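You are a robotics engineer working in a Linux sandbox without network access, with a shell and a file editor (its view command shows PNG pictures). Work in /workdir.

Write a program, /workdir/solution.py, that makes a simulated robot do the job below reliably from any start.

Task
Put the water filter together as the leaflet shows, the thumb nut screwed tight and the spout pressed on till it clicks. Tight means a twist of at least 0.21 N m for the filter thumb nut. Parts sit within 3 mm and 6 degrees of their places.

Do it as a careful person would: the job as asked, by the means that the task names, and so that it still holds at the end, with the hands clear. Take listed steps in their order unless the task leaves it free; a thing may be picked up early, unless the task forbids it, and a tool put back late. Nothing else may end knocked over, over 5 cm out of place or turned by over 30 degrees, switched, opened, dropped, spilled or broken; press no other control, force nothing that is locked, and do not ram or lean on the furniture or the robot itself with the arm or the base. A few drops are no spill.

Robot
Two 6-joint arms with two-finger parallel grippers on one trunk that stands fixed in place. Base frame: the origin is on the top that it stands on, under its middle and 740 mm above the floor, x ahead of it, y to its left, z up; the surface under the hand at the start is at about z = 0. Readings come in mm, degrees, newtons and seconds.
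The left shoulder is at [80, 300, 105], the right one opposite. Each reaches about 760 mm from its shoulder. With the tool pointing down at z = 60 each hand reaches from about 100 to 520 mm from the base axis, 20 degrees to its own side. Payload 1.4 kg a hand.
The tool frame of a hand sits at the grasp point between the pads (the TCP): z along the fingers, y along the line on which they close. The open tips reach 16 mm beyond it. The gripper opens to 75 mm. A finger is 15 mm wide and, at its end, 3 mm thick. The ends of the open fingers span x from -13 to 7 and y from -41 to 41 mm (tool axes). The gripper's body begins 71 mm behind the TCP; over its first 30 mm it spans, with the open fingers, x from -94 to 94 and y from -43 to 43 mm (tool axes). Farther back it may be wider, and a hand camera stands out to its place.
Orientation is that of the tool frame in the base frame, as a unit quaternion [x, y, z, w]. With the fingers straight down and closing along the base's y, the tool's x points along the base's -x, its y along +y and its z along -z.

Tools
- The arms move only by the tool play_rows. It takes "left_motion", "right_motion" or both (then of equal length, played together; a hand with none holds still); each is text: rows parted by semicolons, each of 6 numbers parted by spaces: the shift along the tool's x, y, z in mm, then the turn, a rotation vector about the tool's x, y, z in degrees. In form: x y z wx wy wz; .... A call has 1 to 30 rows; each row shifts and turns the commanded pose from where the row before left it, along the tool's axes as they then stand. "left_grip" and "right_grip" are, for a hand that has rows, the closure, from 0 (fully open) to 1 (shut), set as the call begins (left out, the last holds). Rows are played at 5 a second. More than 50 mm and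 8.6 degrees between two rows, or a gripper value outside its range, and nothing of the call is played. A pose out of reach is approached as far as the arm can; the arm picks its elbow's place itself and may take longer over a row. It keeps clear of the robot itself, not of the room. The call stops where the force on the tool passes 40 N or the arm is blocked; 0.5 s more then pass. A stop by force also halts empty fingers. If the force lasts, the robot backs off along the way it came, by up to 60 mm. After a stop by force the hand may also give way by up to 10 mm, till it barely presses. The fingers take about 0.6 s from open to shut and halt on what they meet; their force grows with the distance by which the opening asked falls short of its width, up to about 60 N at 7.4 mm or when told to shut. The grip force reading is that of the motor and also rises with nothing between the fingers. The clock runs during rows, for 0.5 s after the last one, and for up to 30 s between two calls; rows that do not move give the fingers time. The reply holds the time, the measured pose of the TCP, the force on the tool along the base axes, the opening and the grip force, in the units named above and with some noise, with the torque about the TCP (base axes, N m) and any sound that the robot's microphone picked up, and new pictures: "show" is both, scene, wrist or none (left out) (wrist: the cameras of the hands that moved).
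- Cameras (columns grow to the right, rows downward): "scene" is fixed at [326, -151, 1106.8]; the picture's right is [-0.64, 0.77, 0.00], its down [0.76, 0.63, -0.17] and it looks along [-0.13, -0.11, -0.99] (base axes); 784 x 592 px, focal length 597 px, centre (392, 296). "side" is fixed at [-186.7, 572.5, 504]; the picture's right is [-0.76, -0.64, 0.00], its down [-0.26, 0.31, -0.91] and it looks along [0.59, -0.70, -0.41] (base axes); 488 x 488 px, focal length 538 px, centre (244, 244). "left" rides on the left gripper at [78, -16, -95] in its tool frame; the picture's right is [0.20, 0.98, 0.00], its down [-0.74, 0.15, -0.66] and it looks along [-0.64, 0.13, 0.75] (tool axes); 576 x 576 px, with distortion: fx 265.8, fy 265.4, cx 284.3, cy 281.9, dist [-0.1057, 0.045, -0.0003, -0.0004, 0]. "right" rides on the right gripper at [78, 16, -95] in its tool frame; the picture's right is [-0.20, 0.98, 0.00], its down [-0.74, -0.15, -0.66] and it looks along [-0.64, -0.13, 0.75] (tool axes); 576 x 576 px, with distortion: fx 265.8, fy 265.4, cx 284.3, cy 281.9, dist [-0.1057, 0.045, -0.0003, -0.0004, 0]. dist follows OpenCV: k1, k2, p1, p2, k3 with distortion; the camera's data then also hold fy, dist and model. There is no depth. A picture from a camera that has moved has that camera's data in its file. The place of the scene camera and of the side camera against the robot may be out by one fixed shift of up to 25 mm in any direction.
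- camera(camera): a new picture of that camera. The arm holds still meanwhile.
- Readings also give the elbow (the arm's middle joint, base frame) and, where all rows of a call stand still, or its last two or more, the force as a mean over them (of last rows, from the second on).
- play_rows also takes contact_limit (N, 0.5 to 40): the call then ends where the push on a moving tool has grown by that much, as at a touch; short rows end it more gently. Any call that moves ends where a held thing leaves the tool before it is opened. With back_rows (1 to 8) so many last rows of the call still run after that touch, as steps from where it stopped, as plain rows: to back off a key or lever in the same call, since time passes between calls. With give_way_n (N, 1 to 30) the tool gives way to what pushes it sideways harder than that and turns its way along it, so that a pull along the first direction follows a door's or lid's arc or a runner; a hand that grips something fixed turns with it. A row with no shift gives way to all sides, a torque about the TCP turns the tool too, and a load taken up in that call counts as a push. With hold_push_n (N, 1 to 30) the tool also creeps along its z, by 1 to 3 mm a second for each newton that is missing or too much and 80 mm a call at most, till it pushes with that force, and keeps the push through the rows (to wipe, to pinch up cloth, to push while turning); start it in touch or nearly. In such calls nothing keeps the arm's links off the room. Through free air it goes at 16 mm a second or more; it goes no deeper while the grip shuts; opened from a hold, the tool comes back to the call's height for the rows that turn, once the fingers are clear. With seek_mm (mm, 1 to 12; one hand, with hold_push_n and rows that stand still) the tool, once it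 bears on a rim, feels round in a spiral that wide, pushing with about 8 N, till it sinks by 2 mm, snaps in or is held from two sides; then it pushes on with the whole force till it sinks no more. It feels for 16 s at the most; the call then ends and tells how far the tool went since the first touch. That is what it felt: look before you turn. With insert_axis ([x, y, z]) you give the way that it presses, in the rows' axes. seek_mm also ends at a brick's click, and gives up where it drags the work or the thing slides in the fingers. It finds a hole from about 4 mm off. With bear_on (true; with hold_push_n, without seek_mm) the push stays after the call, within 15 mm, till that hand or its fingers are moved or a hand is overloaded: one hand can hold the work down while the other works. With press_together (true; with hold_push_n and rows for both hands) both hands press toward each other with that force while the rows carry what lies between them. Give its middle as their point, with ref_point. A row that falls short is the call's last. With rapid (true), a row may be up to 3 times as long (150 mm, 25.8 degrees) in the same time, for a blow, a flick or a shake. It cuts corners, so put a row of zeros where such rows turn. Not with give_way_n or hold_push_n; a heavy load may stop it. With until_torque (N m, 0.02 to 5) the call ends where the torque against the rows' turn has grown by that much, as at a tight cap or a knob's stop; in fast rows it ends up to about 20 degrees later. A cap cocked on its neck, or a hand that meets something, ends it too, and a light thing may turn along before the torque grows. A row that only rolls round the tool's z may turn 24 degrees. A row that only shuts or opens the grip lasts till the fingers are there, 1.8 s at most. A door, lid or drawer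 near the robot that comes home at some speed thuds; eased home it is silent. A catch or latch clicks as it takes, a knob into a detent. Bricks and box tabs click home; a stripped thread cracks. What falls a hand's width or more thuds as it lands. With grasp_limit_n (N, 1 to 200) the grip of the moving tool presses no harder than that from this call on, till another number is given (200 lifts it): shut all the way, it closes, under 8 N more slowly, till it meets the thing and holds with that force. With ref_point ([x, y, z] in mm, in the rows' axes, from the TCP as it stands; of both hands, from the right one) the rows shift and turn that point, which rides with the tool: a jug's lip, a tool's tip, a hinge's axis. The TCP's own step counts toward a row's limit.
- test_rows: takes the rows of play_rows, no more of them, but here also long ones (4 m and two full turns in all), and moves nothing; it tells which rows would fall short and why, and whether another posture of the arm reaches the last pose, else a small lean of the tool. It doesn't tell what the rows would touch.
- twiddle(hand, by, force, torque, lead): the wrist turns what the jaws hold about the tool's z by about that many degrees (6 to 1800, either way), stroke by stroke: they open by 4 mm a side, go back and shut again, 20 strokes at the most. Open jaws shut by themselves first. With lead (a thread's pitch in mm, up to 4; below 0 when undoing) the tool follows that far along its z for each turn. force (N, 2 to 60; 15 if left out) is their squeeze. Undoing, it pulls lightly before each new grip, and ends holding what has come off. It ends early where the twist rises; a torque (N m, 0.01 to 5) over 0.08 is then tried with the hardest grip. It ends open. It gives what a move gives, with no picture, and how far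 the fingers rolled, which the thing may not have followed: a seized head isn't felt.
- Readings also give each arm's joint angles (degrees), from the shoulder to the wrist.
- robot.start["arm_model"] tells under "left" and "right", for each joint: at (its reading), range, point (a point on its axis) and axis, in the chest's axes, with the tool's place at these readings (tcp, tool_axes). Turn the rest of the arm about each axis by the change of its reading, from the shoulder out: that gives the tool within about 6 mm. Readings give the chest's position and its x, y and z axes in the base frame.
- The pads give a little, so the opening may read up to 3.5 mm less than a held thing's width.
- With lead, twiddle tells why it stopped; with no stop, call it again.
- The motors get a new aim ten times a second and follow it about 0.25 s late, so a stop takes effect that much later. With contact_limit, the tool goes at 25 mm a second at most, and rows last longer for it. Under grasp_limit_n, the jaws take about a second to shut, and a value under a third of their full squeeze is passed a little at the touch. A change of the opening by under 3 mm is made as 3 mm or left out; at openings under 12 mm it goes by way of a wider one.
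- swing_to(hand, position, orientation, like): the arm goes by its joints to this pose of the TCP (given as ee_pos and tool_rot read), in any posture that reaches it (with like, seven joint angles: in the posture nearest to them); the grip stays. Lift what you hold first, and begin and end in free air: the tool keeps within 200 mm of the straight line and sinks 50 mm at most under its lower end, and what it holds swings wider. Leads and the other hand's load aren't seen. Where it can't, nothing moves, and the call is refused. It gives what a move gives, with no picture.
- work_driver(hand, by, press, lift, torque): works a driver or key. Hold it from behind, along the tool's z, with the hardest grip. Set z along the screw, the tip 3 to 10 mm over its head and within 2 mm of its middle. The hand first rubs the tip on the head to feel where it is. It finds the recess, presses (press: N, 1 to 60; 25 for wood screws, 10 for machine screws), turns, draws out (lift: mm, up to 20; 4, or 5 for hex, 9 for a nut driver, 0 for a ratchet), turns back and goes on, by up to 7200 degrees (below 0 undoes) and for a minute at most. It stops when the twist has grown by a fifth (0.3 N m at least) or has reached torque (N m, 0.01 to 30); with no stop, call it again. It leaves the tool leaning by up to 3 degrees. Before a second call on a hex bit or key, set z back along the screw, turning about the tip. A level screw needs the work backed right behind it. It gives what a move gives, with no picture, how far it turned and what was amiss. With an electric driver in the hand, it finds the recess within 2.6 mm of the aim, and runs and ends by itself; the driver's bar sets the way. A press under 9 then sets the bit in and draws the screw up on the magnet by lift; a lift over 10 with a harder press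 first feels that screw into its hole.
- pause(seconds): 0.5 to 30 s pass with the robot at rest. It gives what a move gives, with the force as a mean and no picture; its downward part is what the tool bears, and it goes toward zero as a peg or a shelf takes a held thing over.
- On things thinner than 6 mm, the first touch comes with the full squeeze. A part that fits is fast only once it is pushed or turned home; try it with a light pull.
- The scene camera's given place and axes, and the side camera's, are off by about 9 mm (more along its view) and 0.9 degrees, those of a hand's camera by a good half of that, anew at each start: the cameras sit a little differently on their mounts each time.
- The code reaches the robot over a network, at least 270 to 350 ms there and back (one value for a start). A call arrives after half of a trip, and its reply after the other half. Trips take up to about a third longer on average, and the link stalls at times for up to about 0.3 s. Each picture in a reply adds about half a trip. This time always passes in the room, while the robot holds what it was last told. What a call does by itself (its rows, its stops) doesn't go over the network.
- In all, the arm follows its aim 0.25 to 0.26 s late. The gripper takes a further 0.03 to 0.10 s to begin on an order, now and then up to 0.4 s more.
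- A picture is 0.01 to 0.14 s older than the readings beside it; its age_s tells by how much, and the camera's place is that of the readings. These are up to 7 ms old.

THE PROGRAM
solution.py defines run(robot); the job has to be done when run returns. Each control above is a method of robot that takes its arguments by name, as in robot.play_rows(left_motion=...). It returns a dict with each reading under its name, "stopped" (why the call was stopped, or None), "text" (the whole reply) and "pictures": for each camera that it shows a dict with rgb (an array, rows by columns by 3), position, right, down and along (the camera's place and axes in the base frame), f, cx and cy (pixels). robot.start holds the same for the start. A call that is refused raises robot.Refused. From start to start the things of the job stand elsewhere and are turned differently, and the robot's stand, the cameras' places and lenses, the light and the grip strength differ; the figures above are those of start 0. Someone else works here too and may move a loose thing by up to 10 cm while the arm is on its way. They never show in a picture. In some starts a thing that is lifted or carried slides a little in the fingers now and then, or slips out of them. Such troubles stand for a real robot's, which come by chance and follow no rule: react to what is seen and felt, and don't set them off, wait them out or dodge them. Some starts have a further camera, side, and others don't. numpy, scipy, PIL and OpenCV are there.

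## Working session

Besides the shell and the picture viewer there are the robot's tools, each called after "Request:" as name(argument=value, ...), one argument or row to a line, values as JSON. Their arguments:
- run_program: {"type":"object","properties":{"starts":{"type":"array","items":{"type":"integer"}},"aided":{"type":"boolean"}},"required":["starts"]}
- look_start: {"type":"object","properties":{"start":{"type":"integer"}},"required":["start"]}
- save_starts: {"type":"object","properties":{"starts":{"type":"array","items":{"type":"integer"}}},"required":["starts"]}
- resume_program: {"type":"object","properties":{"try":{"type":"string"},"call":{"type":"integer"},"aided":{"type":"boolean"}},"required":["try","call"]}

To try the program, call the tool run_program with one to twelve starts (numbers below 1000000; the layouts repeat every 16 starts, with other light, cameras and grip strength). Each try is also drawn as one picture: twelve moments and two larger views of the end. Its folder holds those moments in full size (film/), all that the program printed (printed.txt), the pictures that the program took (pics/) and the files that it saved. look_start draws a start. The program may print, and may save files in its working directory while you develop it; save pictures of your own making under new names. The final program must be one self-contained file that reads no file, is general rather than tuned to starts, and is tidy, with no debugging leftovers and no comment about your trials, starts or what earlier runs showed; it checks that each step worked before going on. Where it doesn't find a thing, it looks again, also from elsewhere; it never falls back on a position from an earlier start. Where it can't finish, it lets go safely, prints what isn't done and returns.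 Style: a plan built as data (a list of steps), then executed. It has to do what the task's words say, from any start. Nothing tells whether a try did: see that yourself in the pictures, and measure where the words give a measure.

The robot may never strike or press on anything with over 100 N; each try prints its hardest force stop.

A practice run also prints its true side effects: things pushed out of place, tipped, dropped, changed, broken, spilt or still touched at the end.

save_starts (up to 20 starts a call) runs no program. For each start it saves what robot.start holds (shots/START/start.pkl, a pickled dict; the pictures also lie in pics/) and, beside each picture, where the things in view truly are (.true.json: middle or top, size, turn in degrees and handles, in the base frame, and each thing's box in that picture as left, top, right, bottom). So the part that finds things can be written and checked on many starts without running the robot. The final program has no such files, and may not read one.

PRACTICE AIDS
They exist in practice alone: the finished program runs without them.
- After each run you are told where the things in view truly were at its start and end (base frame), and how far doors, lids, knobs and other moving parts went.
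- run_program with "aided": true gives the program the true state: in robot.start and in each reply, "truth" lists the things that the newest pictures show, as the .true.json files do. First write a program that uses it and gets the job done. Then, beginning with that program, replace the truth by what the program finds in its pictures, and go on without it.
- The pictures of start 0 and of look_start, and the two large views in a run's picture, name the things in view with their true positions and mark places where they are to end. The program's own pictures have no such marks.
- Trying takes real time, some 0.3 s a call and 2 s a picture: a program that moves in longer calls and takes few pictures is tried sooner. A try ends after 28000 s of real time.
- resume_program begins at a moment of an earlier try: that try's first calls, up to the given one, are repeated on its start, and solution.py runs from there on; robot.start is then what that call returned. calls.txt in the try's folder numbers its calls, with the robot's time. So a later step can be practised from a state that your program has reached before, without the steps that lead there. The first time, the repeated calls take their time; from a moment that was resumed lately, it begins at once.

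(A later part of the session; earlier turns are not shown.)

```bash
            choices.append((ends[0] - ends[1] - 2.0 * lean, arm, lean, *ends))
        _, arm, lean, high, low = max(choices, key=lambda choice: choice[0])
        if high - low < 40.0:
            raise Trouble("no hand can turn the nut")
        return arm, lean, high, low

    def wind_back(self, arm, lean, angle):
        """Take the open fingers round the nut to an angle, and centre them on it by sight."""
        nut, grip = self.cell.all("nut")[0], GRIPS["nut"]
        if arm is self.arm and np.linalg.norm(arm.pose(TIPS) - nut.pose([0.0, 0.0, 12.0])) < 9.0:
            now = wrap(bearing(-arm.pose.axes[:, 0]) - bearing(self.base.pose.origin - arm.stand))
            angles = np.r_[np.linspace(now, angle, int(abs(angle - now) / 17.0) + 2)[1:-1], angle - 5.0, angle - 1.5, angle]
            arm.follow([arm.aim(self.on_nut(arm, lean, a)) for a in angles], rapid=True, free=False)
        else:
            self.approach(nut, arm, nut.pose.inverse() * self.on_nut(arm, lean, angle))
        nut.loosen([0.1, 0.1, 0.5, 0.1, 0.1, 0.0])
        self.base.loosen(lying(0.8, 2.0))
        self.cell.look(arm)
        miss = np.linalg.norm(arm.pose(TIPS) - self.on_nut(arm, lean, angle)(TIPS))
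        note("nut", nut.found, nut.local.origin, "miss %.1f" % miss, "base", self.base.pose.origin[:2], "%.1f" % bearing(self.base.pose.axes[:, 0]))
        if self.base.doubted or miss > (grip.open - grip.width) / 2.0:
            raise Mishap("the nut is not between the fingers")
        if miss > 1.2:
            arm.glide(arm.trimmed(self.on_nut(arm, lean, angle), TIPS))

    def wind(self, arm, lean, angles, push, **options):
        """Turn the gripped nut through some angles, bearing down on it; gives the twist that is read."""
        arm.follow([arm.bearing_down(arm.aim(self.on_nut(arm, lean, a)), push) for a in angles], rest=2, free=False, **options)
        note("wind", "%.0f" % angles[-1], "T %.2f" % arm.torque[2], "F", arm.force, "gap", arm.gap, "off", self.base.pose.inverse()(arm.pose(TIPS)))
        if arm.gap < GRIPS["nut"].width - 6.0:
            raise Mishap("the nut has left the fingers")
        return arm.torque[2]

    def run_down(self):
        """Turn the nut with a light grip, stroke by stroke, till it bears on the lid."""
        arm, lean, high, low = self.sweep()
        note("sweep", arm.name, lean, high, low)
        for _ in range(int(4000.0 / (high - low))):
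            self.wind_back(arm, lean, high)
            angles = np.linspace(high, low, int((high - low) / 15.0) + 2)[1:]
            twist = self.wind(arm, lean, angles, 1.5, wait=3, grip=0.0, grasp_limit_n=12.0, rapid=True, until_torque=0.25)
            arm.grip(GRIPS["nut"].open, rows=2)
            if self.cell.all("nut")[0].local.origin[2] < NUT_SEAT + 2.5 and twist > np.median(self.idle_twists or [0.1]) + 0.07:
                return
            self.idle_twists.append(twist)
        raise Trouble("the nut does not go down")

    def tighten(self):
        """Turn the nut on in small steps, with a firm grip, till the twist is well over what is asked."""
        arm, lean, high, low = self.sweep()
        idle = np.median(self.idle_twists or [0.1])
        for _ in range(4):
            self.wind_back(arm, lean, high - 5.0)
            arm.grip(0.0, grasp_limit_n=32.0)
            for angle in np.arange(high - 17.0, low, -12.0):
                twist = self.wind(arm, lean, [angle + 6.0, angle], 8.0) - idle
                if twist > TWIST:
                    break
            self.wind(arm, lean, [angle + 1.0], 0.0)
            arm.grip(GRIPS["nut"].open)
            if twist > TWIST:
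                self.cell.rise(arm)
                self.fitted += self.cell.all("nut")
                return
        raise Trouble("the nut does not get tight")

    def aim_spout(self):
        """Take hold of the spout where it stands on the nipple, and turn it to point outward."""
        cell, spout = self.cell, self.cell.all("spout")[0]
        for _ in range(3):
            yaw, choices = bearing(spout.local.axes[:, 0]), []
            for arm, (rank, hold), share in product(cell.arms, enumerate(spout_holds((12.0, 6.0, 18.0, 26.0))), (1.0, 0.6)):
                poses = [self.base.pose * Pose(turn(EZ, yaw * (1.0 - k)), spout.local.origin) for k in (0.0, share / 2.0, share)]
                merit = self.stance(spout, arm, hold, [(0.0, poses)])[0]
                choices.append((min(merit, 5.0) - 0.3 * rank * (merit > 0.0) - 4.0 * (share < 1.0), arm, hold, share))
            merit, arm, hold, share = max(choices, key=lambda choice: choice[0])
            note("spout yaw %.1f" % yaw, arm.name, share, merit, bearing(hold.axes[:, 2]), np.degrees(np.arccos(-hold.axes[2, 2])))
            self.approach(spout, arm, hold)
            self.seize(spout)
            self.watch()
            for _ in range(2):
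                self.turn_spout(yaw * (1.0 - share))
            if share == 1.0:
                return
            self.release(SPOUT_SEAT + 1.0, 0.4)
        raise Trouble("the spout cannot be turned outward")

    def turn_spout(self, yaw):
        arm, spout = self.arm, self.arm.held
        pose = self.base.pose.inverse() * spout.pose
        now = bearing(pose.axes[:, 0])
        if abs(now - yaw) > 1.2:
            yaws = np.r_[np.linspace(now, yaw, int(abs(now - yaw) / 5.0) + 2)[1:], yaw]
            arm.follow([arm.aim(self.over(pose.origin[2], axes=self.base.pose.axes @ turn(EZ, a))) for a in yaws], free=False)
            self.base.loosen(lying(0.5, 0.7))
            self.watch()
        note("turned", self.offset(spout), "%.1f" % bearing((self.base.pose.inverse() * spout.pose).axes[:, 0]), np.degrees(spout.pose.axes[:2, 2]), arm.force)

    def press_spout(self):
        """Press the spout down harder and harder till it clicks, and see that it points outward."""
        spout = self.cell.all("spout")[0]
        if self.arm.held:
            self.release(SPOUT_SEAT + 1.0, 0.4)
        self.aim_spout()
        arm = self.arm
        rest = arm.q + arm.play[:, 0]
        for force in np.arange(8.0, 45.0, 5.0):
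            if "snap" in "".join(each.heard for each in self.cell.arms) or arm.force[2] > 33.0:
                break
            arm.send(arm.spaced([arm.bearing_down(rest, force)]) + [arm.bearing_down(rest, force)] * 3)
            note("press", force, arm.force, arm.torque, self.offset(spout), arm.heard)
        arm.send(arm.spaced([rest]) + [rest])
        self.release(SPOUT_SEAT, 0.4)
        self.cell.look(arm)
        self.cell.rise(arm)
        self.cell.look(arm)
        note("spout", spout.found, self.offset(spout), bearing(spout.local.axes[:, 0]))
        if "snap" not in "".join(each.heard for each in self.cell.arms):
            raise Mishap("the spout has not clicked")
        if abs(bearing(spout.local.axes[:, 0])) > 3.5:
            raise Mishap("the spout does not point outward")

    def withdraw(self):
        for arm in self.cell.arms:
            self.cell.park(arm)

    # -- when things go wrong

    def regroup(self):
        """Get the hand into free air after a mishap, with what it still holds."""
        cell, arm, thing = self.cell, self.arm, self.arm.held
        if thing and not self.holding():
            arm.held = None
            if self.threaded(thing):
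                thing.put(thing.pose, [1.0, 1.0, 1.0, 1.0, 1.0, 2.0 * thing.shape.turned], self.base)
            else:
                thing.put(Pose(righted(thing.pose.axes), at_height(thing.pose.origin, 0.0)), np.zeros(6))
                thing.doubt(250.0)
        if not arm.held:
            arm.grip(min(arm.gap + 16.0, OPEN))
        if not arm.held or not self.threaded(thing):
            cell.rise(arm, max(225.0, arm.pose.origin[2] + 20.0 * bool(arm.held)))

    def leave_off(self):
        """Let go safely and take the hands out of the way."""
        if self.holding() and not self.threaded(self.arm.held):
            self.put_back()
        self.arm.grip(min(self.arm.gap + 16.0, OPEN))
        self.arm.held = None
        self.cell.rise(self.arm)
        self.withdraw()


E
cat > src/i_plan.py <<'E'
# ---------------------------------------------------------------- the plan

PLAN = [
    ("find the parts", Job.survey, ()),
    ("fit the seal ring", Job.thread, ("ring", 22.0)),
    ("fit the first strainer disc", Job.thread, ("disc", 22.0)),
    ("fit the carbon cartridge", Job.thread, ("carbon cartridge", 29.0)),
    ("fit the second strainer disc", Job.thread, ("disc", 59.0)),
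    ("fit the resin cartridge", Job.thread, ("resin cartridge", 66.0)),
    ("fit the third strainer disc", Job.thread, ("disc", 96.0)),
    ("fit the mineral cartridge", Job.thread, ("mineral cartridge", 103.0)),
    ("fit the sleeve", Job.thread, ("sleeve", 26.0)),
    ("fit the lid", Job.thread, ("lid", 136.0)),
    ("set the thumb nut on the rod", Job.start, ("nut", NUT_START)),
    ("run the thumb nut down", Job.run_down, ()),
    ("screw the thumb nut tight", Job.tighten, ()),
    ("set the spout on its nipple", Job.start, ("spout", SPOUT_SEAT + 1.0)),
    ("press the spout on", Job.press_spout, ()),
    ("take the hands clear", Job.withdraw, ()),
]
ATTEMPTS = 6


def carry_out(job, label, action, arguments):
    """Do one step, starting it anew after a mishap."""
    for attempt in range(ATTEMPTS):
        try:
            if attempt:
                job.regroup()
            return action(job, *arguments)
        except Mishap as mishap:
            print("%s: %s" % (label, mishap))
    raise Trouble("it went wrong %d times" % ATTEMPTS)


def run(robot):
    job = Job(Cell(robot))
    for done, step in enumerate(PLAN):
        try:
            carry_out(job, *step)
        except (Trouble, robot.Refused) as trouble:
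            print("Stopped: %s. Not done: %s." % (trouble, "; ".join(label for label, _, _ in PLAN[done:])))
            with suppress(Trouble, robot.Refused):
                job.leave_off()
            return
    print("The water filter is assembled.")


E
python3 - <<'E'
from sub import sub
sub('/workdir/src/a_geom.py','from copy','from contextlib import suppress\nfrom copy')
sub('/workdir/src/h_job.py','''            places = self.base.pose(np.mgrid[-2:3, -2:3, seat:ROD_TOP + 2.0].reshape(3, -1).T * [1.0 + (thing.kind == "ring")] * 1.0)
''','''            play = 3.0 if thing.kind in ("ring", "sleeve") else 0.7
            places = self.base.pose(np.mgrid[-2:3, -2:3, seat:ROD_TOP + 2.0].reshape(3, -1).T * [play, play, 1.0])
''')
E
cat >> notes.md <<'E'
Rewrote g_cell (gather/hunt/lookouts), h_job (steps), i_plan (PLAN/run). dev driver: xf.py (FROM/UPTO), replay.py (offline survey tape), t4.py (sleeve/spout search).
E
```

```text
(no output)
```

```bash
cd /workdir && ls && wc -l src/*.py dbg.py && cat mk.sh && cat src/a_geom.py src/b_belief.py
```

```text
D.pkl
bund.py
bund2.py
cams.pkl
dbg.py
dev.py
dims.py
errm.py
exp1.py
exp2.py
exp3.py
f1.py
fing.pkl
fing.py
fing2.pkl
fing2.py
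fingm.py
k1.py
k2.py
kin.py
mk.sh
mont.py
off.py
old
pics
poses.pkl
r1.py
replay.py
runs
shots
solution.py
src
start0
sub.py
t1.py
t2.py
t3.py
t4.py
t5.py
v
x1.py
x10.py
x2.py
x3.py
x4.py
x5.py
x6.py
x7.py
x8.py
x9.py
zoom.py
  138 src/a_geom.py
   63 src/b_belief.py
  101 src/c_view.py
  164 src/d_shapes.py
  218 src/e_sight.py
  208 src/f_arm.py
  278 src/g_cell.py
  472 src/h_job.py
   48 src/i_plan.py
   77 dbg.py
 1767 total
#!/bin/bash
cd /workdir && cat src/*.py dbg.py $1 > solution.py && python3 -c "import ast;ast.parse(open('solution.py').read())"
from contextlib import suppress
from copy import copy
from itertools import product

import cv2
import numpy as np
from scipy.linalg import block_diag
from scipy.spatial.transform import Rotation

# ---------------------------------------------------------------- geometry

EX, EY, EZ = np.eye(3)
TOOL_DOWN = np.diag([-1.0, 1.0, -1.0])


def turn(axis, degrees):
    return cv2.Rodrigues(np.asarray(axis, float) * np.radians(degrees))[0]


def rotvec(matrix):
    return Rotation.from_matrix(matrix).as_rotvec(degrees=True)


def unit(vector):
    return np.asarray(vector, float) / np.linalg.norm(vector)


def wrap(degrees):
    return (degrees + 180.0) % 360.0 - 180.0


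def bearing(vector):
    return np.degrees(np.arctan2(vector[1], vector[0]))


def heading(degrees):
    return np.array([np.cos(np.radians(degrees)), np.sin(np.radians(degrees)), 0.0])


def righted(axes):
    """The same axes, turned the shortest way till their z points up."""
    across = np.cross(axes[:, 2], EZ)
    return turn(unit(across + 1e-9), np.degrees(np.arctan2(np.linalg.norm(across), axes[2, 2]))) @ axes


def at_height(point, z):
    return np.array([point[0], point[1], z], float)


def attitude(yaw, pitch):
    """Tool axes with level jaws and the fingers leaning from straight down toward `yaw`."""
    return turn(EZ, yaw) @ turn(EY, -pitch) @ TOOL_DOWN


class Pose:
    """A rigid placement: axes (columns) and origin."""

    def __init__(self, axes=None, origin=(0.0, 0.0, 0.0)):
        self.axes = np.eye(3) if axes is None else np.asarray(axes, float)
        self.origin = np.asarray(origin, float)

    def __mul__(self, other):
        return Pose(self.axes @ other.axes, self.axes @ other.origin + self.origin)

    def __call__(self, points):
        return np.asarray(points, float) @ self.axes.T + self.origin

    def inverse(self):
        return Pose(self.axes.T, -self.axes.T @ self.origin)

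    def nudged(self, step):
        """Shifted by step[:3] (mm) and turned about the origin by step[3:] (degrees), outer axes."""
        return Pose(turn(step[3:], 1.0) @ self.axes, self.origin + step[:3])

    def minus(self, other):
        return np.r_[self.origin - other.origin, rotvec(self.axes @ other.axes.T)]


class Kinematics:
    """Joints: waist, shoulder, elbow, wrist pitch, wrist swing, roll; measured from the arm's foot."""

    UPPER, FORE, FORE_RISE, WRIST = 264.0, 252.25, 13.76, 73.8
    TCP = np.array([44.0, 0.0, 166.5])
    LOW = np.array([-140.0, -88.0, 2.0, -88.0, -88.0, -118.0])
    HIGH = np.array([140.0, 118.0, 160.0, 88.0, 88.0, 118.0])

    @classmethod
    def chain(cls, q):
        """Elbow and wrist positions, and the pose of the tool."""
        waist = turn(EZ, q[0])
        a, b = np.radians([q[1], q[1] + q[2] - cls.FORE_RISE])
        elbow = np.array([20.0 + cls.UPPER * np.sin(a), 0.0, cls.UPPER * np.cos(a)])
        wrist = elbow + cls.FORE * np.array([np.sin(b), 0.0, np.cos(b)])
        pitched = turn(EY, q[1] + q[2] + q[3] - 180.0)
        axes = waist @ pitched @ turn(EX, q[4]) @ turn(EZ, q[5]) @ TOOL_DOWN
        return waist @ elbow, waist @ wrist, Pose(axes, waist @ (wrist - cls.WRIST * pitched[:, 2]) + axes @ cls.TCP)

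    @classmethod
    def forward(cls, q):
        return cls.chain(q)[2]

    @classmethod
    def inverse(cls, pose):
        """Joint angles for a pose; beyond the length of the arm the elbow comes out straight."""
        centre = pose(-cls.TCP)
        waist = bearing(centre)
        m = turn(EZ, -waist) @ pose.axes @ TOOL_DOWN
        pitch, swing, roll = np.arctan2(m[0, 2], m[2, 2]), -np.arcsin(m[1, 2]), np.arctan2(m[1, 0], m[1, 1])
        out = np.hypot(centre[0], centre[1]) - 20.0 + cls.WRIST * np.sin(pitch)
        up = centre[2] + cls.WRIST * np.cos(pitch)
        bend = np.arccos(np.clip((out ** 2 + up ** 2 - cls.UPPER ** 2 - cls.FORE ** 2) / (2 * cls.UPPER * cls.FORE), -1, 1))
        shoulder = np.arctan2(out, up) - np.arctan2(cls.FORE * np.sin(bend), cls.UPPER + cls.FORE * np.cos(bend))
        elbow = bend + np.radians(cls.FORE_RISE)
        return np.r_[waist, np.degrees([shoulder, elbow, pitch + np.pi - shoulder - elbow, swing, roll])]

    @classmethod
    def margin(cls, q):
        """Degrees left to the nearest joint stop or to a stretched elbow."""
        return min(np.min(q - cls.LOW), np.min(cls.HIGH - q), q[2] - 30.0)

    @classmethod
    def linkage(cls, q):
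        """A point on each joint's axis, the axes, and the pose of the tool."""
        elbow, wrist, tool = cls.chain(q)
        centre = tool(-cls.TCP)
        level = heading(q[0] + 90.0)
        points = np.array([[0.0, 0.0, 0.0], 20.0 * heading(q[0]), elbow, wrist, centre, centre])
        return points, np.array([EZ, level, level, level, np.cross(level, unit(wrist - centre)), -tool.axes[:, 2]]), tool

    @classmethod
    def loads(cls, q):
        """The levers (dm) by which like weights at the elbow, wrist and hand turn each joint."""
        points, axes, tool = cls.linkage(q)
        weights = [(points[2], 2), (points[3], 3), (tool([-40.0, 0.0, -110.0]), 6)]
        return sum((axes[:, 1] * (at[0] - points[:, 0]) - axes[:, 0] * (at[1] - points[:, 1])) * (np.arange(6) < borne)
                   for at, borne in weights) / 100.0


# ---------------------------------------------------------------- what is known, and how well

class Belief:
    """The joint covariance of everything that the pictures refine: arms, cameras and things."""

    def __init__(self):
        self.members = []
        self.cover = np.zeros((0, 0))

    def join(self, member, spread):
        member.slots = len(self.cover) + np.arange(len(spread))
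        self.members.append(member)
        self.cover = block_diag(self.cover, np.diag(np.square(spread)))

    def shift(self, step):
        for member in self.members:
            member.shift(step[member.slots])

    def loosen(self, slots, spread, keep=1.0):
        factor = np.ones(len(self.cover))
        factor[slots] = keep
        self.cover *= np.outer(factor, factor)
        self.cover[slots, slots] += np.square(spread)


def levered(jacobian, lever):
    """The Jacobian of a point that rides on a frame, `lever` away from its origin."""
    return np.vstack([jacobian[:3] + np.radians(np.cross(jacobian[3:].T, lever).T), jacobian[3:]])


class Frame:
    """An uncertain placement, in the room or riding on a parent."""

    def __init__(self, belief, local, spread, parent=None):
        self.belief, self.local, self.parent = belief, local, parent
        belief.join(self, spread)

    @property
    def pose(self):
        return self.parent.pose * self.local if self.parent else self.local

    def shift(self, step):
        self.local = self.local.nudged(step)

    def put(self, pose, spread, parent=None):
        self.local, self.parent = parent.pose.inverse() * pose if parent else pose, parent
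        self.belief.loosen(self.slots, spread, keep=0.0)

    def loosen(self, spread, pivot=None):
        """Allow for a further shift, and a turn about a pivot (in the parent's axes)."""
        root = levered(np.diag(spread), np.zeros(3) if pivot is None else self.local.origin - pivot)
        self.belief.cover[np.ix_(self.slots, self.slots)] += root @ root.T

    def jacobian(self):
        """Shift and turn of the frame, in the room's axes, for each entry of the belief."""
        result, axes = np.zeros((6, len(self.belief.cover))), np.eye(3)
        if self.parent:
            axes = self.parent.pose.axes
            result = levered(self.parent.jacobian(), axes @ self.local.origin)
        result[:, self.slots] = block_diag(axes, axes)
        return result
```

```bash
cd /workdir && cat src/c_view.py src/d_shapes.py
```

```text
# ---------------------------------------------------------------- pictures

def told_pose(picture):
    u, _, v = np.linalg.svd(np.array([picture["right"], picture["down"], picture["along"]], float).T)
    return Pose(u @ v, picture["position"])


def sample(image, pixels):
    """Values of an image at an array of (column, row) pairs with two leading axes."""
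    return cv2.remap(image, pixels.astype(np.float32), None, cv2.INTER_LINEAR, borderMode=cv2.BORDER_REPLICATE)


def ramp(value, low, high):
    return np.clip((value - low) / (high - low), 0.0, 1.0)


class View:
    """A picture with its lens, prepared for measuring edges and colours."""

    def __init__(self, picture, camera):
        self.rgb, self.camera, self.eye = np.asarray(picture["rgb"]), camera, camera.pose
        self.focal = np.array([picture["f"], picture.get("fy", picture["f"])], float)
        self.centre = np.array([picture["cx"], picture["cy"]], float) - 0.5
        self.radial = np.array(picture.get("dist", [0.0, 0.0])[:2], float)
        self.smooth = cv2.GaussianBlur(self.rgb.astype(np.float32), (0, 0), 0.7)
        mix = np.array([[0.3, 0.5, 0.2], [0.8, -0.8, 0.0], [0.35, 0.35, -0.7]], np.float32)
        self.tones = cv2.transform(np.sqrt(self.smooth + 8.0) * 16.0, mix)
        self.open = np.pad(np.ones(np.array(self.rgb.shape[:2]) - 8, np.float32), 4)
        self.maps = {}

    def project(self, points):
        """Pixels of points given in the camera's axes."""
        flat = points[..., :2] / np.maximum(points[..., 2:], 1.0)
        r2 = np.minimum(flat[..., :1] ** 2 + flat[..., 1:] ** 2, 4.0)
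        return flat * (1 + self.radial[0] * r2 + self.radial[1] * r2 ** 2) * self.focal + self.centre

    def shows(self, points):
        """Which points of the room lie in the picture, at a size that is worth searching."""
        seen = self.eye.inverse()(points)
        pixels = self.project(seen)
        return ((seen[:, 2] > 40.0) & (np.linalg.norm(seen, axis=1) < 2.3 * self.focal[0])
                & np.all((pixels > 0.0) & (pixels < self.open.shape[::-1]), 1))

    def trace(self, points, halves):
        """Pixels, half lengths (as vectors) and normals of edge pieces given in the camera's axes."""
        pixels = self.project(points)
        along = (self.project(points + 0.1 * halves) - pixels) * 10.0
        return pixels, along, along[..., ::-1] * [1.0, -1.0] / (np.linalg.norm(along, axis=-1, keepdims=True) + 1e-9)

    def block(self, points):
        """Leave out of all measuring what lies behind the hull of these points (camera's axes)."""
        hull = cv2.convexHull(np.clip(self.project(points), -3000, 3000).astype(np.int32))
        cv2.fillConvexPoly(self.open, hull, 0.0)
        cv2.polylines(self.open, [hull], True, 0.0, 6)

    def nearest_edges(self, pixels, along, normals, spread, contrast):
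        """For each piece, the offset of the likeliest edge along its normal and a weight for it."""
        reach = np.ceil(2.5 * spread + 2.0)
        offsets = np.arange(-reach, reach + 0.01, 0.5)
        line = pixels[:, None] + offsets[:, None] * normals[:, None]
        profile = sum(sample(self.tones, line + k * along[:, None]) for k in np.linspace(-0.8, 0.8, 5)) / 5.0
        strength = np.linalg.norm(profile[:, 2:] - profile[:, :-2], axis=-1)
        before, here, after = strength[:, :-2], strength[:, 1:-1], strength[:, 2:]
        peak = (here > before) & (here >= after)
        place = offsets[2:-2] + 0.25 * (before - after) / np.minimum(before - 2 * here + after, -1e-6) * peak
        odds = peak * here ** 2 / (here ** 2 + (4.0 * contrast) ** 2) * (1 + here / 30.0) * np.exp(-0.5 * (place / spread) ** 2)
        pick = np.arange(len(pixels)), np.argmax(odds, 1)
        return place[pick], odds[pick] / (odds.sum(1) + 0.15)

    def edge_support(self, pixels, normals, blur, contrast):
        """Up to 1 for each piece: how clearly an edge with that normal runs through it."""
        if contrast not in self.maps:
            smooth = cv2.GaussianBlur(self.tones, (0, 0), 0.5)
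            dx, dy = (cv2.Sobel(smooth, cv2.CV_32F, *d, scale=0.125) for d in ((1, 0), (0, 1)))
            xx, yy, xy = np.sum(dx * dx, -1), np.sum(dy * dy, -1), np.sum(dx * dy, -1)
            self.maps[contrast] = np.dstack([xx - yy, 2 * xy]) * (self.open / (xx + yy + (3.5 * contrast) ** 2))[..., None]
        if (contrast, blur) not in self.maps:
            self.maps[contrast, blur] = cv2.GaussianBlur(self.maps[contrast], (0, 0), blur) * np.hypot(1.0, blur / 2.0)
        field = sample(self.maps[contrast, blur], pixels)
        nx, ny = normals[..., 0], normals[..., 1]
        return np.clip(field[..., 0] * (nx * nx - ny * ny) + field[..., 1] * 2 * nx * ny, -0.1, 1.0)

    def colours(self):
        """For each colour name, a map of how well the pixels answer to it."""
        if "colours" not in self.maps:
            pixels = self.smooth[::6, ::6].reshape(-1, 3)
            light = pixels.mean(1)
            plain = (np.ptp(pixels, axis=1) < 0.25 * light) & (light > np.median(light))
            grey = np.median(pixels[plain], axis=0) if plain.any() else np.full(3, 170.0)
            hue, rich, value = cv2.split(cv2.cvtColor((self.smooth + 5.0) / grey.astype(np.float32), cv2.COLOR_RGB2HSV))
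            dull = ramp(rich, 0.6, 0.4)
            self.maps["colours"] = {
                "red": ramp(np.abs(wrap(hue)), 22, 12) * ramp(rich, 0.25, 0.45),
                "orange": ramp(np.abs(hue - 30), 20, 13) * ramp(rich, 0.3, 0.5),
                "blue": ramp(np.abs(hue - 218), 30, 18) * ramp(rich, 0.3, 0.5),
                "white": ramp(value, 0.8, 1.1) * ramp(rich, 0.3, 0.2),
                "black": ramp(value, 0.55, 0.3) * dull,
                "slate": ramp(value, 0.9, 0.7) * ramp(value, 0.1, 0.2) * dull * ramp(np.abs(hue - 205), 70, 45)}
        return self.maps["colours"]


# ---------------------------------------------------------------- shapes

class Shape:
    """Edges of a thing as short pieces, and the upright tubes that it fills.

    A piece with a radius is the outline of a round bar; a sharp one shows where one of
    its two faces is turned to the camera.
    """

    def __init__(self, height, radius, turns=None, contrast=1.0):
        self.height, self.radius, self.contrast = height, radius, contrast
        self.turns, self.turned = turns, turns is not None
        self.pieces = np.zeros((0, 13))
        self.tubes = []
        self.hull = []
        self.coats = []

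    def curve(self, points, radius=0.0, faces=None):
        points = np.asarray(points, float)
        half = np.diff(points, axis=0) / 2.0
        outward = np.cross(half, EZ) / np.linalg.norm(half, axis=1, keepdims=True)
        normals = {"up": EZ + 0 * half, "down": -EZ + 0 * half, "out": outward, "in": -outward, "any": 0 * half}
        first, second = (faces or "any any").split()
        for signed in (radius, -radius) if radius else (0.0,):
            rows = np.c_[points[:-1] + half, half, np.full(len(half), signed), normals[first], normals[second]]
            self.pieces = np.vstack([self.pieces, rows])
        return self

    def circle(self, radius, z, faces=None, x=0.0, bar=0.0):
        count = int(np.clip(radius * 1.3, 10, 36))
        return self.curve([heading(a) * radius / np.cos(np.pi / count) + [x, 0.0, z]
                           for a in np.linspace(0.0, 360.0, count + 1)], bar, faces)

    def bar(self, radius, low, high, x=0.0):
        count = max(int((high - low) / 6.0 + 0.5), 1)
        return self.curve([[x, 0.0, z] for z in np.linspace(low, high, count + 1)], radius)

    def post(self, radius, low, high, x=0.0, bore=0.0, foot="out down"):
        self.bar(radius, low, high, x).circle(radius, high, "up out", x)
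        if foot:
            self.circle(radius, low, foot, x)
        if bore:
            self.circle(bore, high, "up up", x)
        self.tubes.append((x, bore, radius, low, high))
        return self

    def oblong(self, length, width, corner, z, faces, x=0.0, step=8.0):
        """A rectangle with round corners."""
        points = []
        for k, (sx, sy) in enumerate([(1, 1), (-1, 1), (-1, -1), (1, -1)]):
            centre = np.array([x + sx * (length / 2 - corner), sy * (width / 2 - corner), z])
            points += [centre + corner * heading(90 * k + a) for a in np.linspace(0, 90, 6)]
            side = (width if k % 2 else length) - 2 * corner
            shares = np.linspace(0, side, int(side / step) + 1)[1:-1]
            points += list(points[-1] + np.outer(shares, heading(90 * k + 180)))
        return self.curve(points + points[:1], 0.0, faces)

    def paint(self, colour, radii, z, x=0.0, count=8):
        """Points on circles at which the thing has this colour."""
        self.coats.append((colour, np.array([heading(a + 20.0 * r) * r + [x, 0.0, z] for r in radii
                                             for a in np.arange(count) * 360.0 / count])))
        return self

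    def bulk(self, radius, low, high, x=0.0):
        """Room that the hand has to keep out of, though it hides nothing."""
        self.hull.append((x, 0.0, radius, low, high))
        return self

    def facing(self, eye):
        """Edge points and whether they show, for an eye given in the shape's own axes."""
        middle, half, radius = self.pieces[:, :3], self.pieces[:, 3:6], self.pieces[:, 6:7]
        sight = eye - middle
        sight = sight / np.linalg.norm(sight, axis=-1, keepdims=True)
        across = np.cross(half, sight)
        breadth = np.linalg.norm(across, axis=-1, keepdims=True)
        turned = np.maximum(np.sum(sight * self.pieces[:, 7:10], -1), np.sum(sight * self.pieces[:, 10:], -1))
        plain = ~self.pieces[:, 7:].any(1)
        slanted = breadth[..., 0] > 0.25 * np.linalg.norm(half, axis=1)
        return middle + radius * across / (breadth + 1e-9), (plain | (turned > 0.08)) & slanted

    def hides(self, eye, points, slack):
        """Which of the points, given in the shape's own axes, lie behind its tubes."""
        hidden = np.zeros(len(points), bool)
        ray = eye - points
        ray[:, 2] += 1e-9
        for x, inner, outer, low, high in self.tubes:
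            ends = np.sort((np.array([[low - slack], [high + slack]]) - points[:, 2]) / ray[:, 2], axis=0)
            ends = np.clip(ends, 0.0, 1.0)
            flat = points[:, :2] - [x, 0.0]
            nearest = np.clip(-np.sum(flat * ray[:, :2], 1) / np.sum(ray[:, :2] ** 2, 1), *ends)
            reach = [np.linalg.norm(flat + t[:, None] * ray[:, :2], axis=1) for t in (*ends, nearest)]
            hidden |= (ends[1] > ends[0]) & (reach[2] < outer + slack) & (np.maximum(*reach[:2]) > inner - slack)
        return hidden


def cartridge(colour):
    return Shape(30.0, 22.0).post(22.0, 0.0, 30.0, bore=6.1).paint(colour, (11, 17), 30.0)


def base_shape():
    shape = Shape(164.0, 70.0, (360.0, 15.0)).oblong(150.0, 100.0, 26.0, 20.8, "up out", 19.8).oblong(147.0, 97.5, 26.0, 0.0, "out out", 19.8)
    shape.post(34.6, 21.5, 32.2, bore=30.5, foot="out out").post(5.8, 28.0, 134.0, foot=None).post(3.7, 134.0, 164.0, foot=None)
    shape.post(3.2, 27.0, 39.0, NIPPLE, foot=None).circle(9.6, 26.2, "up up", NIPPLE)
    return shape.paint("white", (41,), 22.0).paint("white", (17,), 22.0, NIPPLE).bulk(55.0, 0.0, 22.0).bulk(55.0, 0.0, 22.0, 42.0)


def spout_shape():
    shape = Shape(120.0, 14.0, (360.0, 30.0)).post(8.8, 0.0, 24.3).bar(3.7, 30.0, 96.0).bar(3.7, 87.0, 96.0, 40.4)
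    shape.curve([[20.2 - 20.2 * np.cos(a), 0.0, 96.0 + 20.2 * np.sin(a)] for a in np.linspace(0, np.pi, 13)], 3.7)
    return shape.bulk(4.0, 24.0, 108.0).bulk(4.0, 86.0, 108.0, 40.4).bulk(4.0, 108.0, 118.0, 11.0).bulk(4.0, 108.0, 118.0, 29.0)


def finger_shape(gap, side):
    """The outlines of both fingers as the hand's own camera sees them."""
    lines = [(-1, (-4.3, 0.4, 17.9), (-55.6, -2.6, -39.0), 20), (-1, (4.9, -7.3, -9.3), (4.8, -3.1, 13.9), 6),
             (-1, (5.1, -25.1, -53.2), (5.2, -8.7, -14.4), 16), (-1, (4.8, -25.4, -60.4), (4.9, -25.3, -54.4), 4),
             (1, (-49.7, 2.1, -33.4), (-7.6, -0.5, 13.1), 18), (1, (-4.5, 0.0, 15.5), (3.4, 0.1, 15.8), 3),
             (1, (5.2, 2.9, 13.5), (5.3, 6.9, -9.8), 8), (1, (5.6, 8.3, -14.7), (5.6, 22.1, -47.4), 14),
             (1, (4.6, 23.6, -50.1), (4.3, 23.9, -62.7), 6)]
    shape = Shape(0.0, 0.0)
    for finger, start, end, count in lines:
        shape.curve((np.linspace(start, end, count + 1) + [0.0, finger * gap / 2, 0.0]) * [1, side, 1])
    return shape


def hand_blocks(gap):
    """The hand as a few convex blocks, in the tool's axes."""
    tip = np.array([[-5, 0, 17], [5, 0, 17], [5, 3.5, 17], [-5, 3.5, 17], [6, 9, -12], [-60, 0, -42], [6, 0, -72]])
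    root = np.array([[6, 9, -12], [6, 26, -53], [6, 27, -72], [-60, 0, -42], [-60, 25, -72], [-75, 0, -72], [6, 0, -72]])
    body = np.array([[x, y, z] for x in (-94, 0) for y in (-60, -30, 0, 30, 60) for z in (-62, -110)], float)
    return [(block + [0, gap / 2, 0]) * [1, finger, 1] for block in (tip, root) for finger in (-1, 1)] + [body]


def hand_balls(gap, side):
    """The hand as balls (x, y, z, radius) in the tool's axes."""
    finger = np.array([[2, 1.5, 14, 2], [-3, 1.5, 14, 2], [2, 2.5, 5, 3], [-10, 2.5, 6, 3], [1, 3.5, -8, 4], [-21, 3.5, -8, 4],
                       [-1, 7, -24, 7], [-18, 7, -24, 7], [-33, 7, -24, 7], [-4, 11, -42, 10], [-26, 11, -42, 10],
                       [-48, 11, -42, 10], [-6, 14, -58, 12], [-34, 14, -58, 12], [-62, 14, -58, 12]], float)
    body = [[x, y, -75.0, 13.0] for x in np.linspace(-82, -6, 6) for y in np.linspace(-33, 33, 5)]
    rest = [[-44, 0, -125, 45], [-44, 0, -170, 45], [25, 5 * -side, -125, 14], [55, 10 * -side, -115, 14], [84, 16 * -side, -103, 19]]
    return np.vstack([(finger + [0, gap / 2, 0, 0]) * [1, f, 1, 1] for f in (-1, 1)] + [body, rest])


OPEN = 75.0
TIPS = np.array([-2.0, 0.0, 11.0])
NIPPLE = 72.0
TRAY_FLOOR, RIBS = 6.0, 13.0
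SHAPES = {
    "tray": Shape(18.0, 110.0, (180.0, 7.5)).oblong(225.0, 265.8, 13.0, 17.6, "in in", step=14.0)
    .oblong(223.5, 264.0, 13.0, 0.0, "out out", step=14.0).paint("slate", (35, 70, 100), TRAY_FLOOR, count=12),
    "ribs": Shape(RIBS, 0.0).curve([[9.0, -28.0, RIBS], [9.0, 28.0, RIBS]]).curve([[-9.0, -28.0, RIBS], [-9.0, 28.0, RIBS]]),
    "base": base_shape(),
    "ring": Shape(4.0, 28.0).circle(26.0, 2.0, bar=2.1).paint("red", (26,), 3.0, count=16).bulk(28.0, 0.0, 4.0),
    "disc": Shape(7.0, 22.0).post(22.1, 0.0, 7.0, bore=6.2).circle(19.4, 7.0, "up up").paint("blue", (8, 20), 7.0),
    "carbon cartridge": cartridge("black"),
    "resin cartridge": cartridge("orange"),
    "mineral cartridge": cartridge("white"),
    "sleeve": Shape(116.0, 28.0, contrast=0.4).bar(27.6, 0.0, 116.0).circle(27.6, 116.0).circle(27.6, 0.0, "out out").bulk(28.0, 0.0, 116.0),
    "lid": Shape(16.0, 29.5).post(29.6, 7.2, 16.0, bore=4.1).paint("white", (12, 25), 16.0),
    "nut": Shape(20.0, 16.0).post(15.6, 4.3, 18.2).paint("black", (7, 12), 18.0),
    "spout": spout_shape(),
}
```

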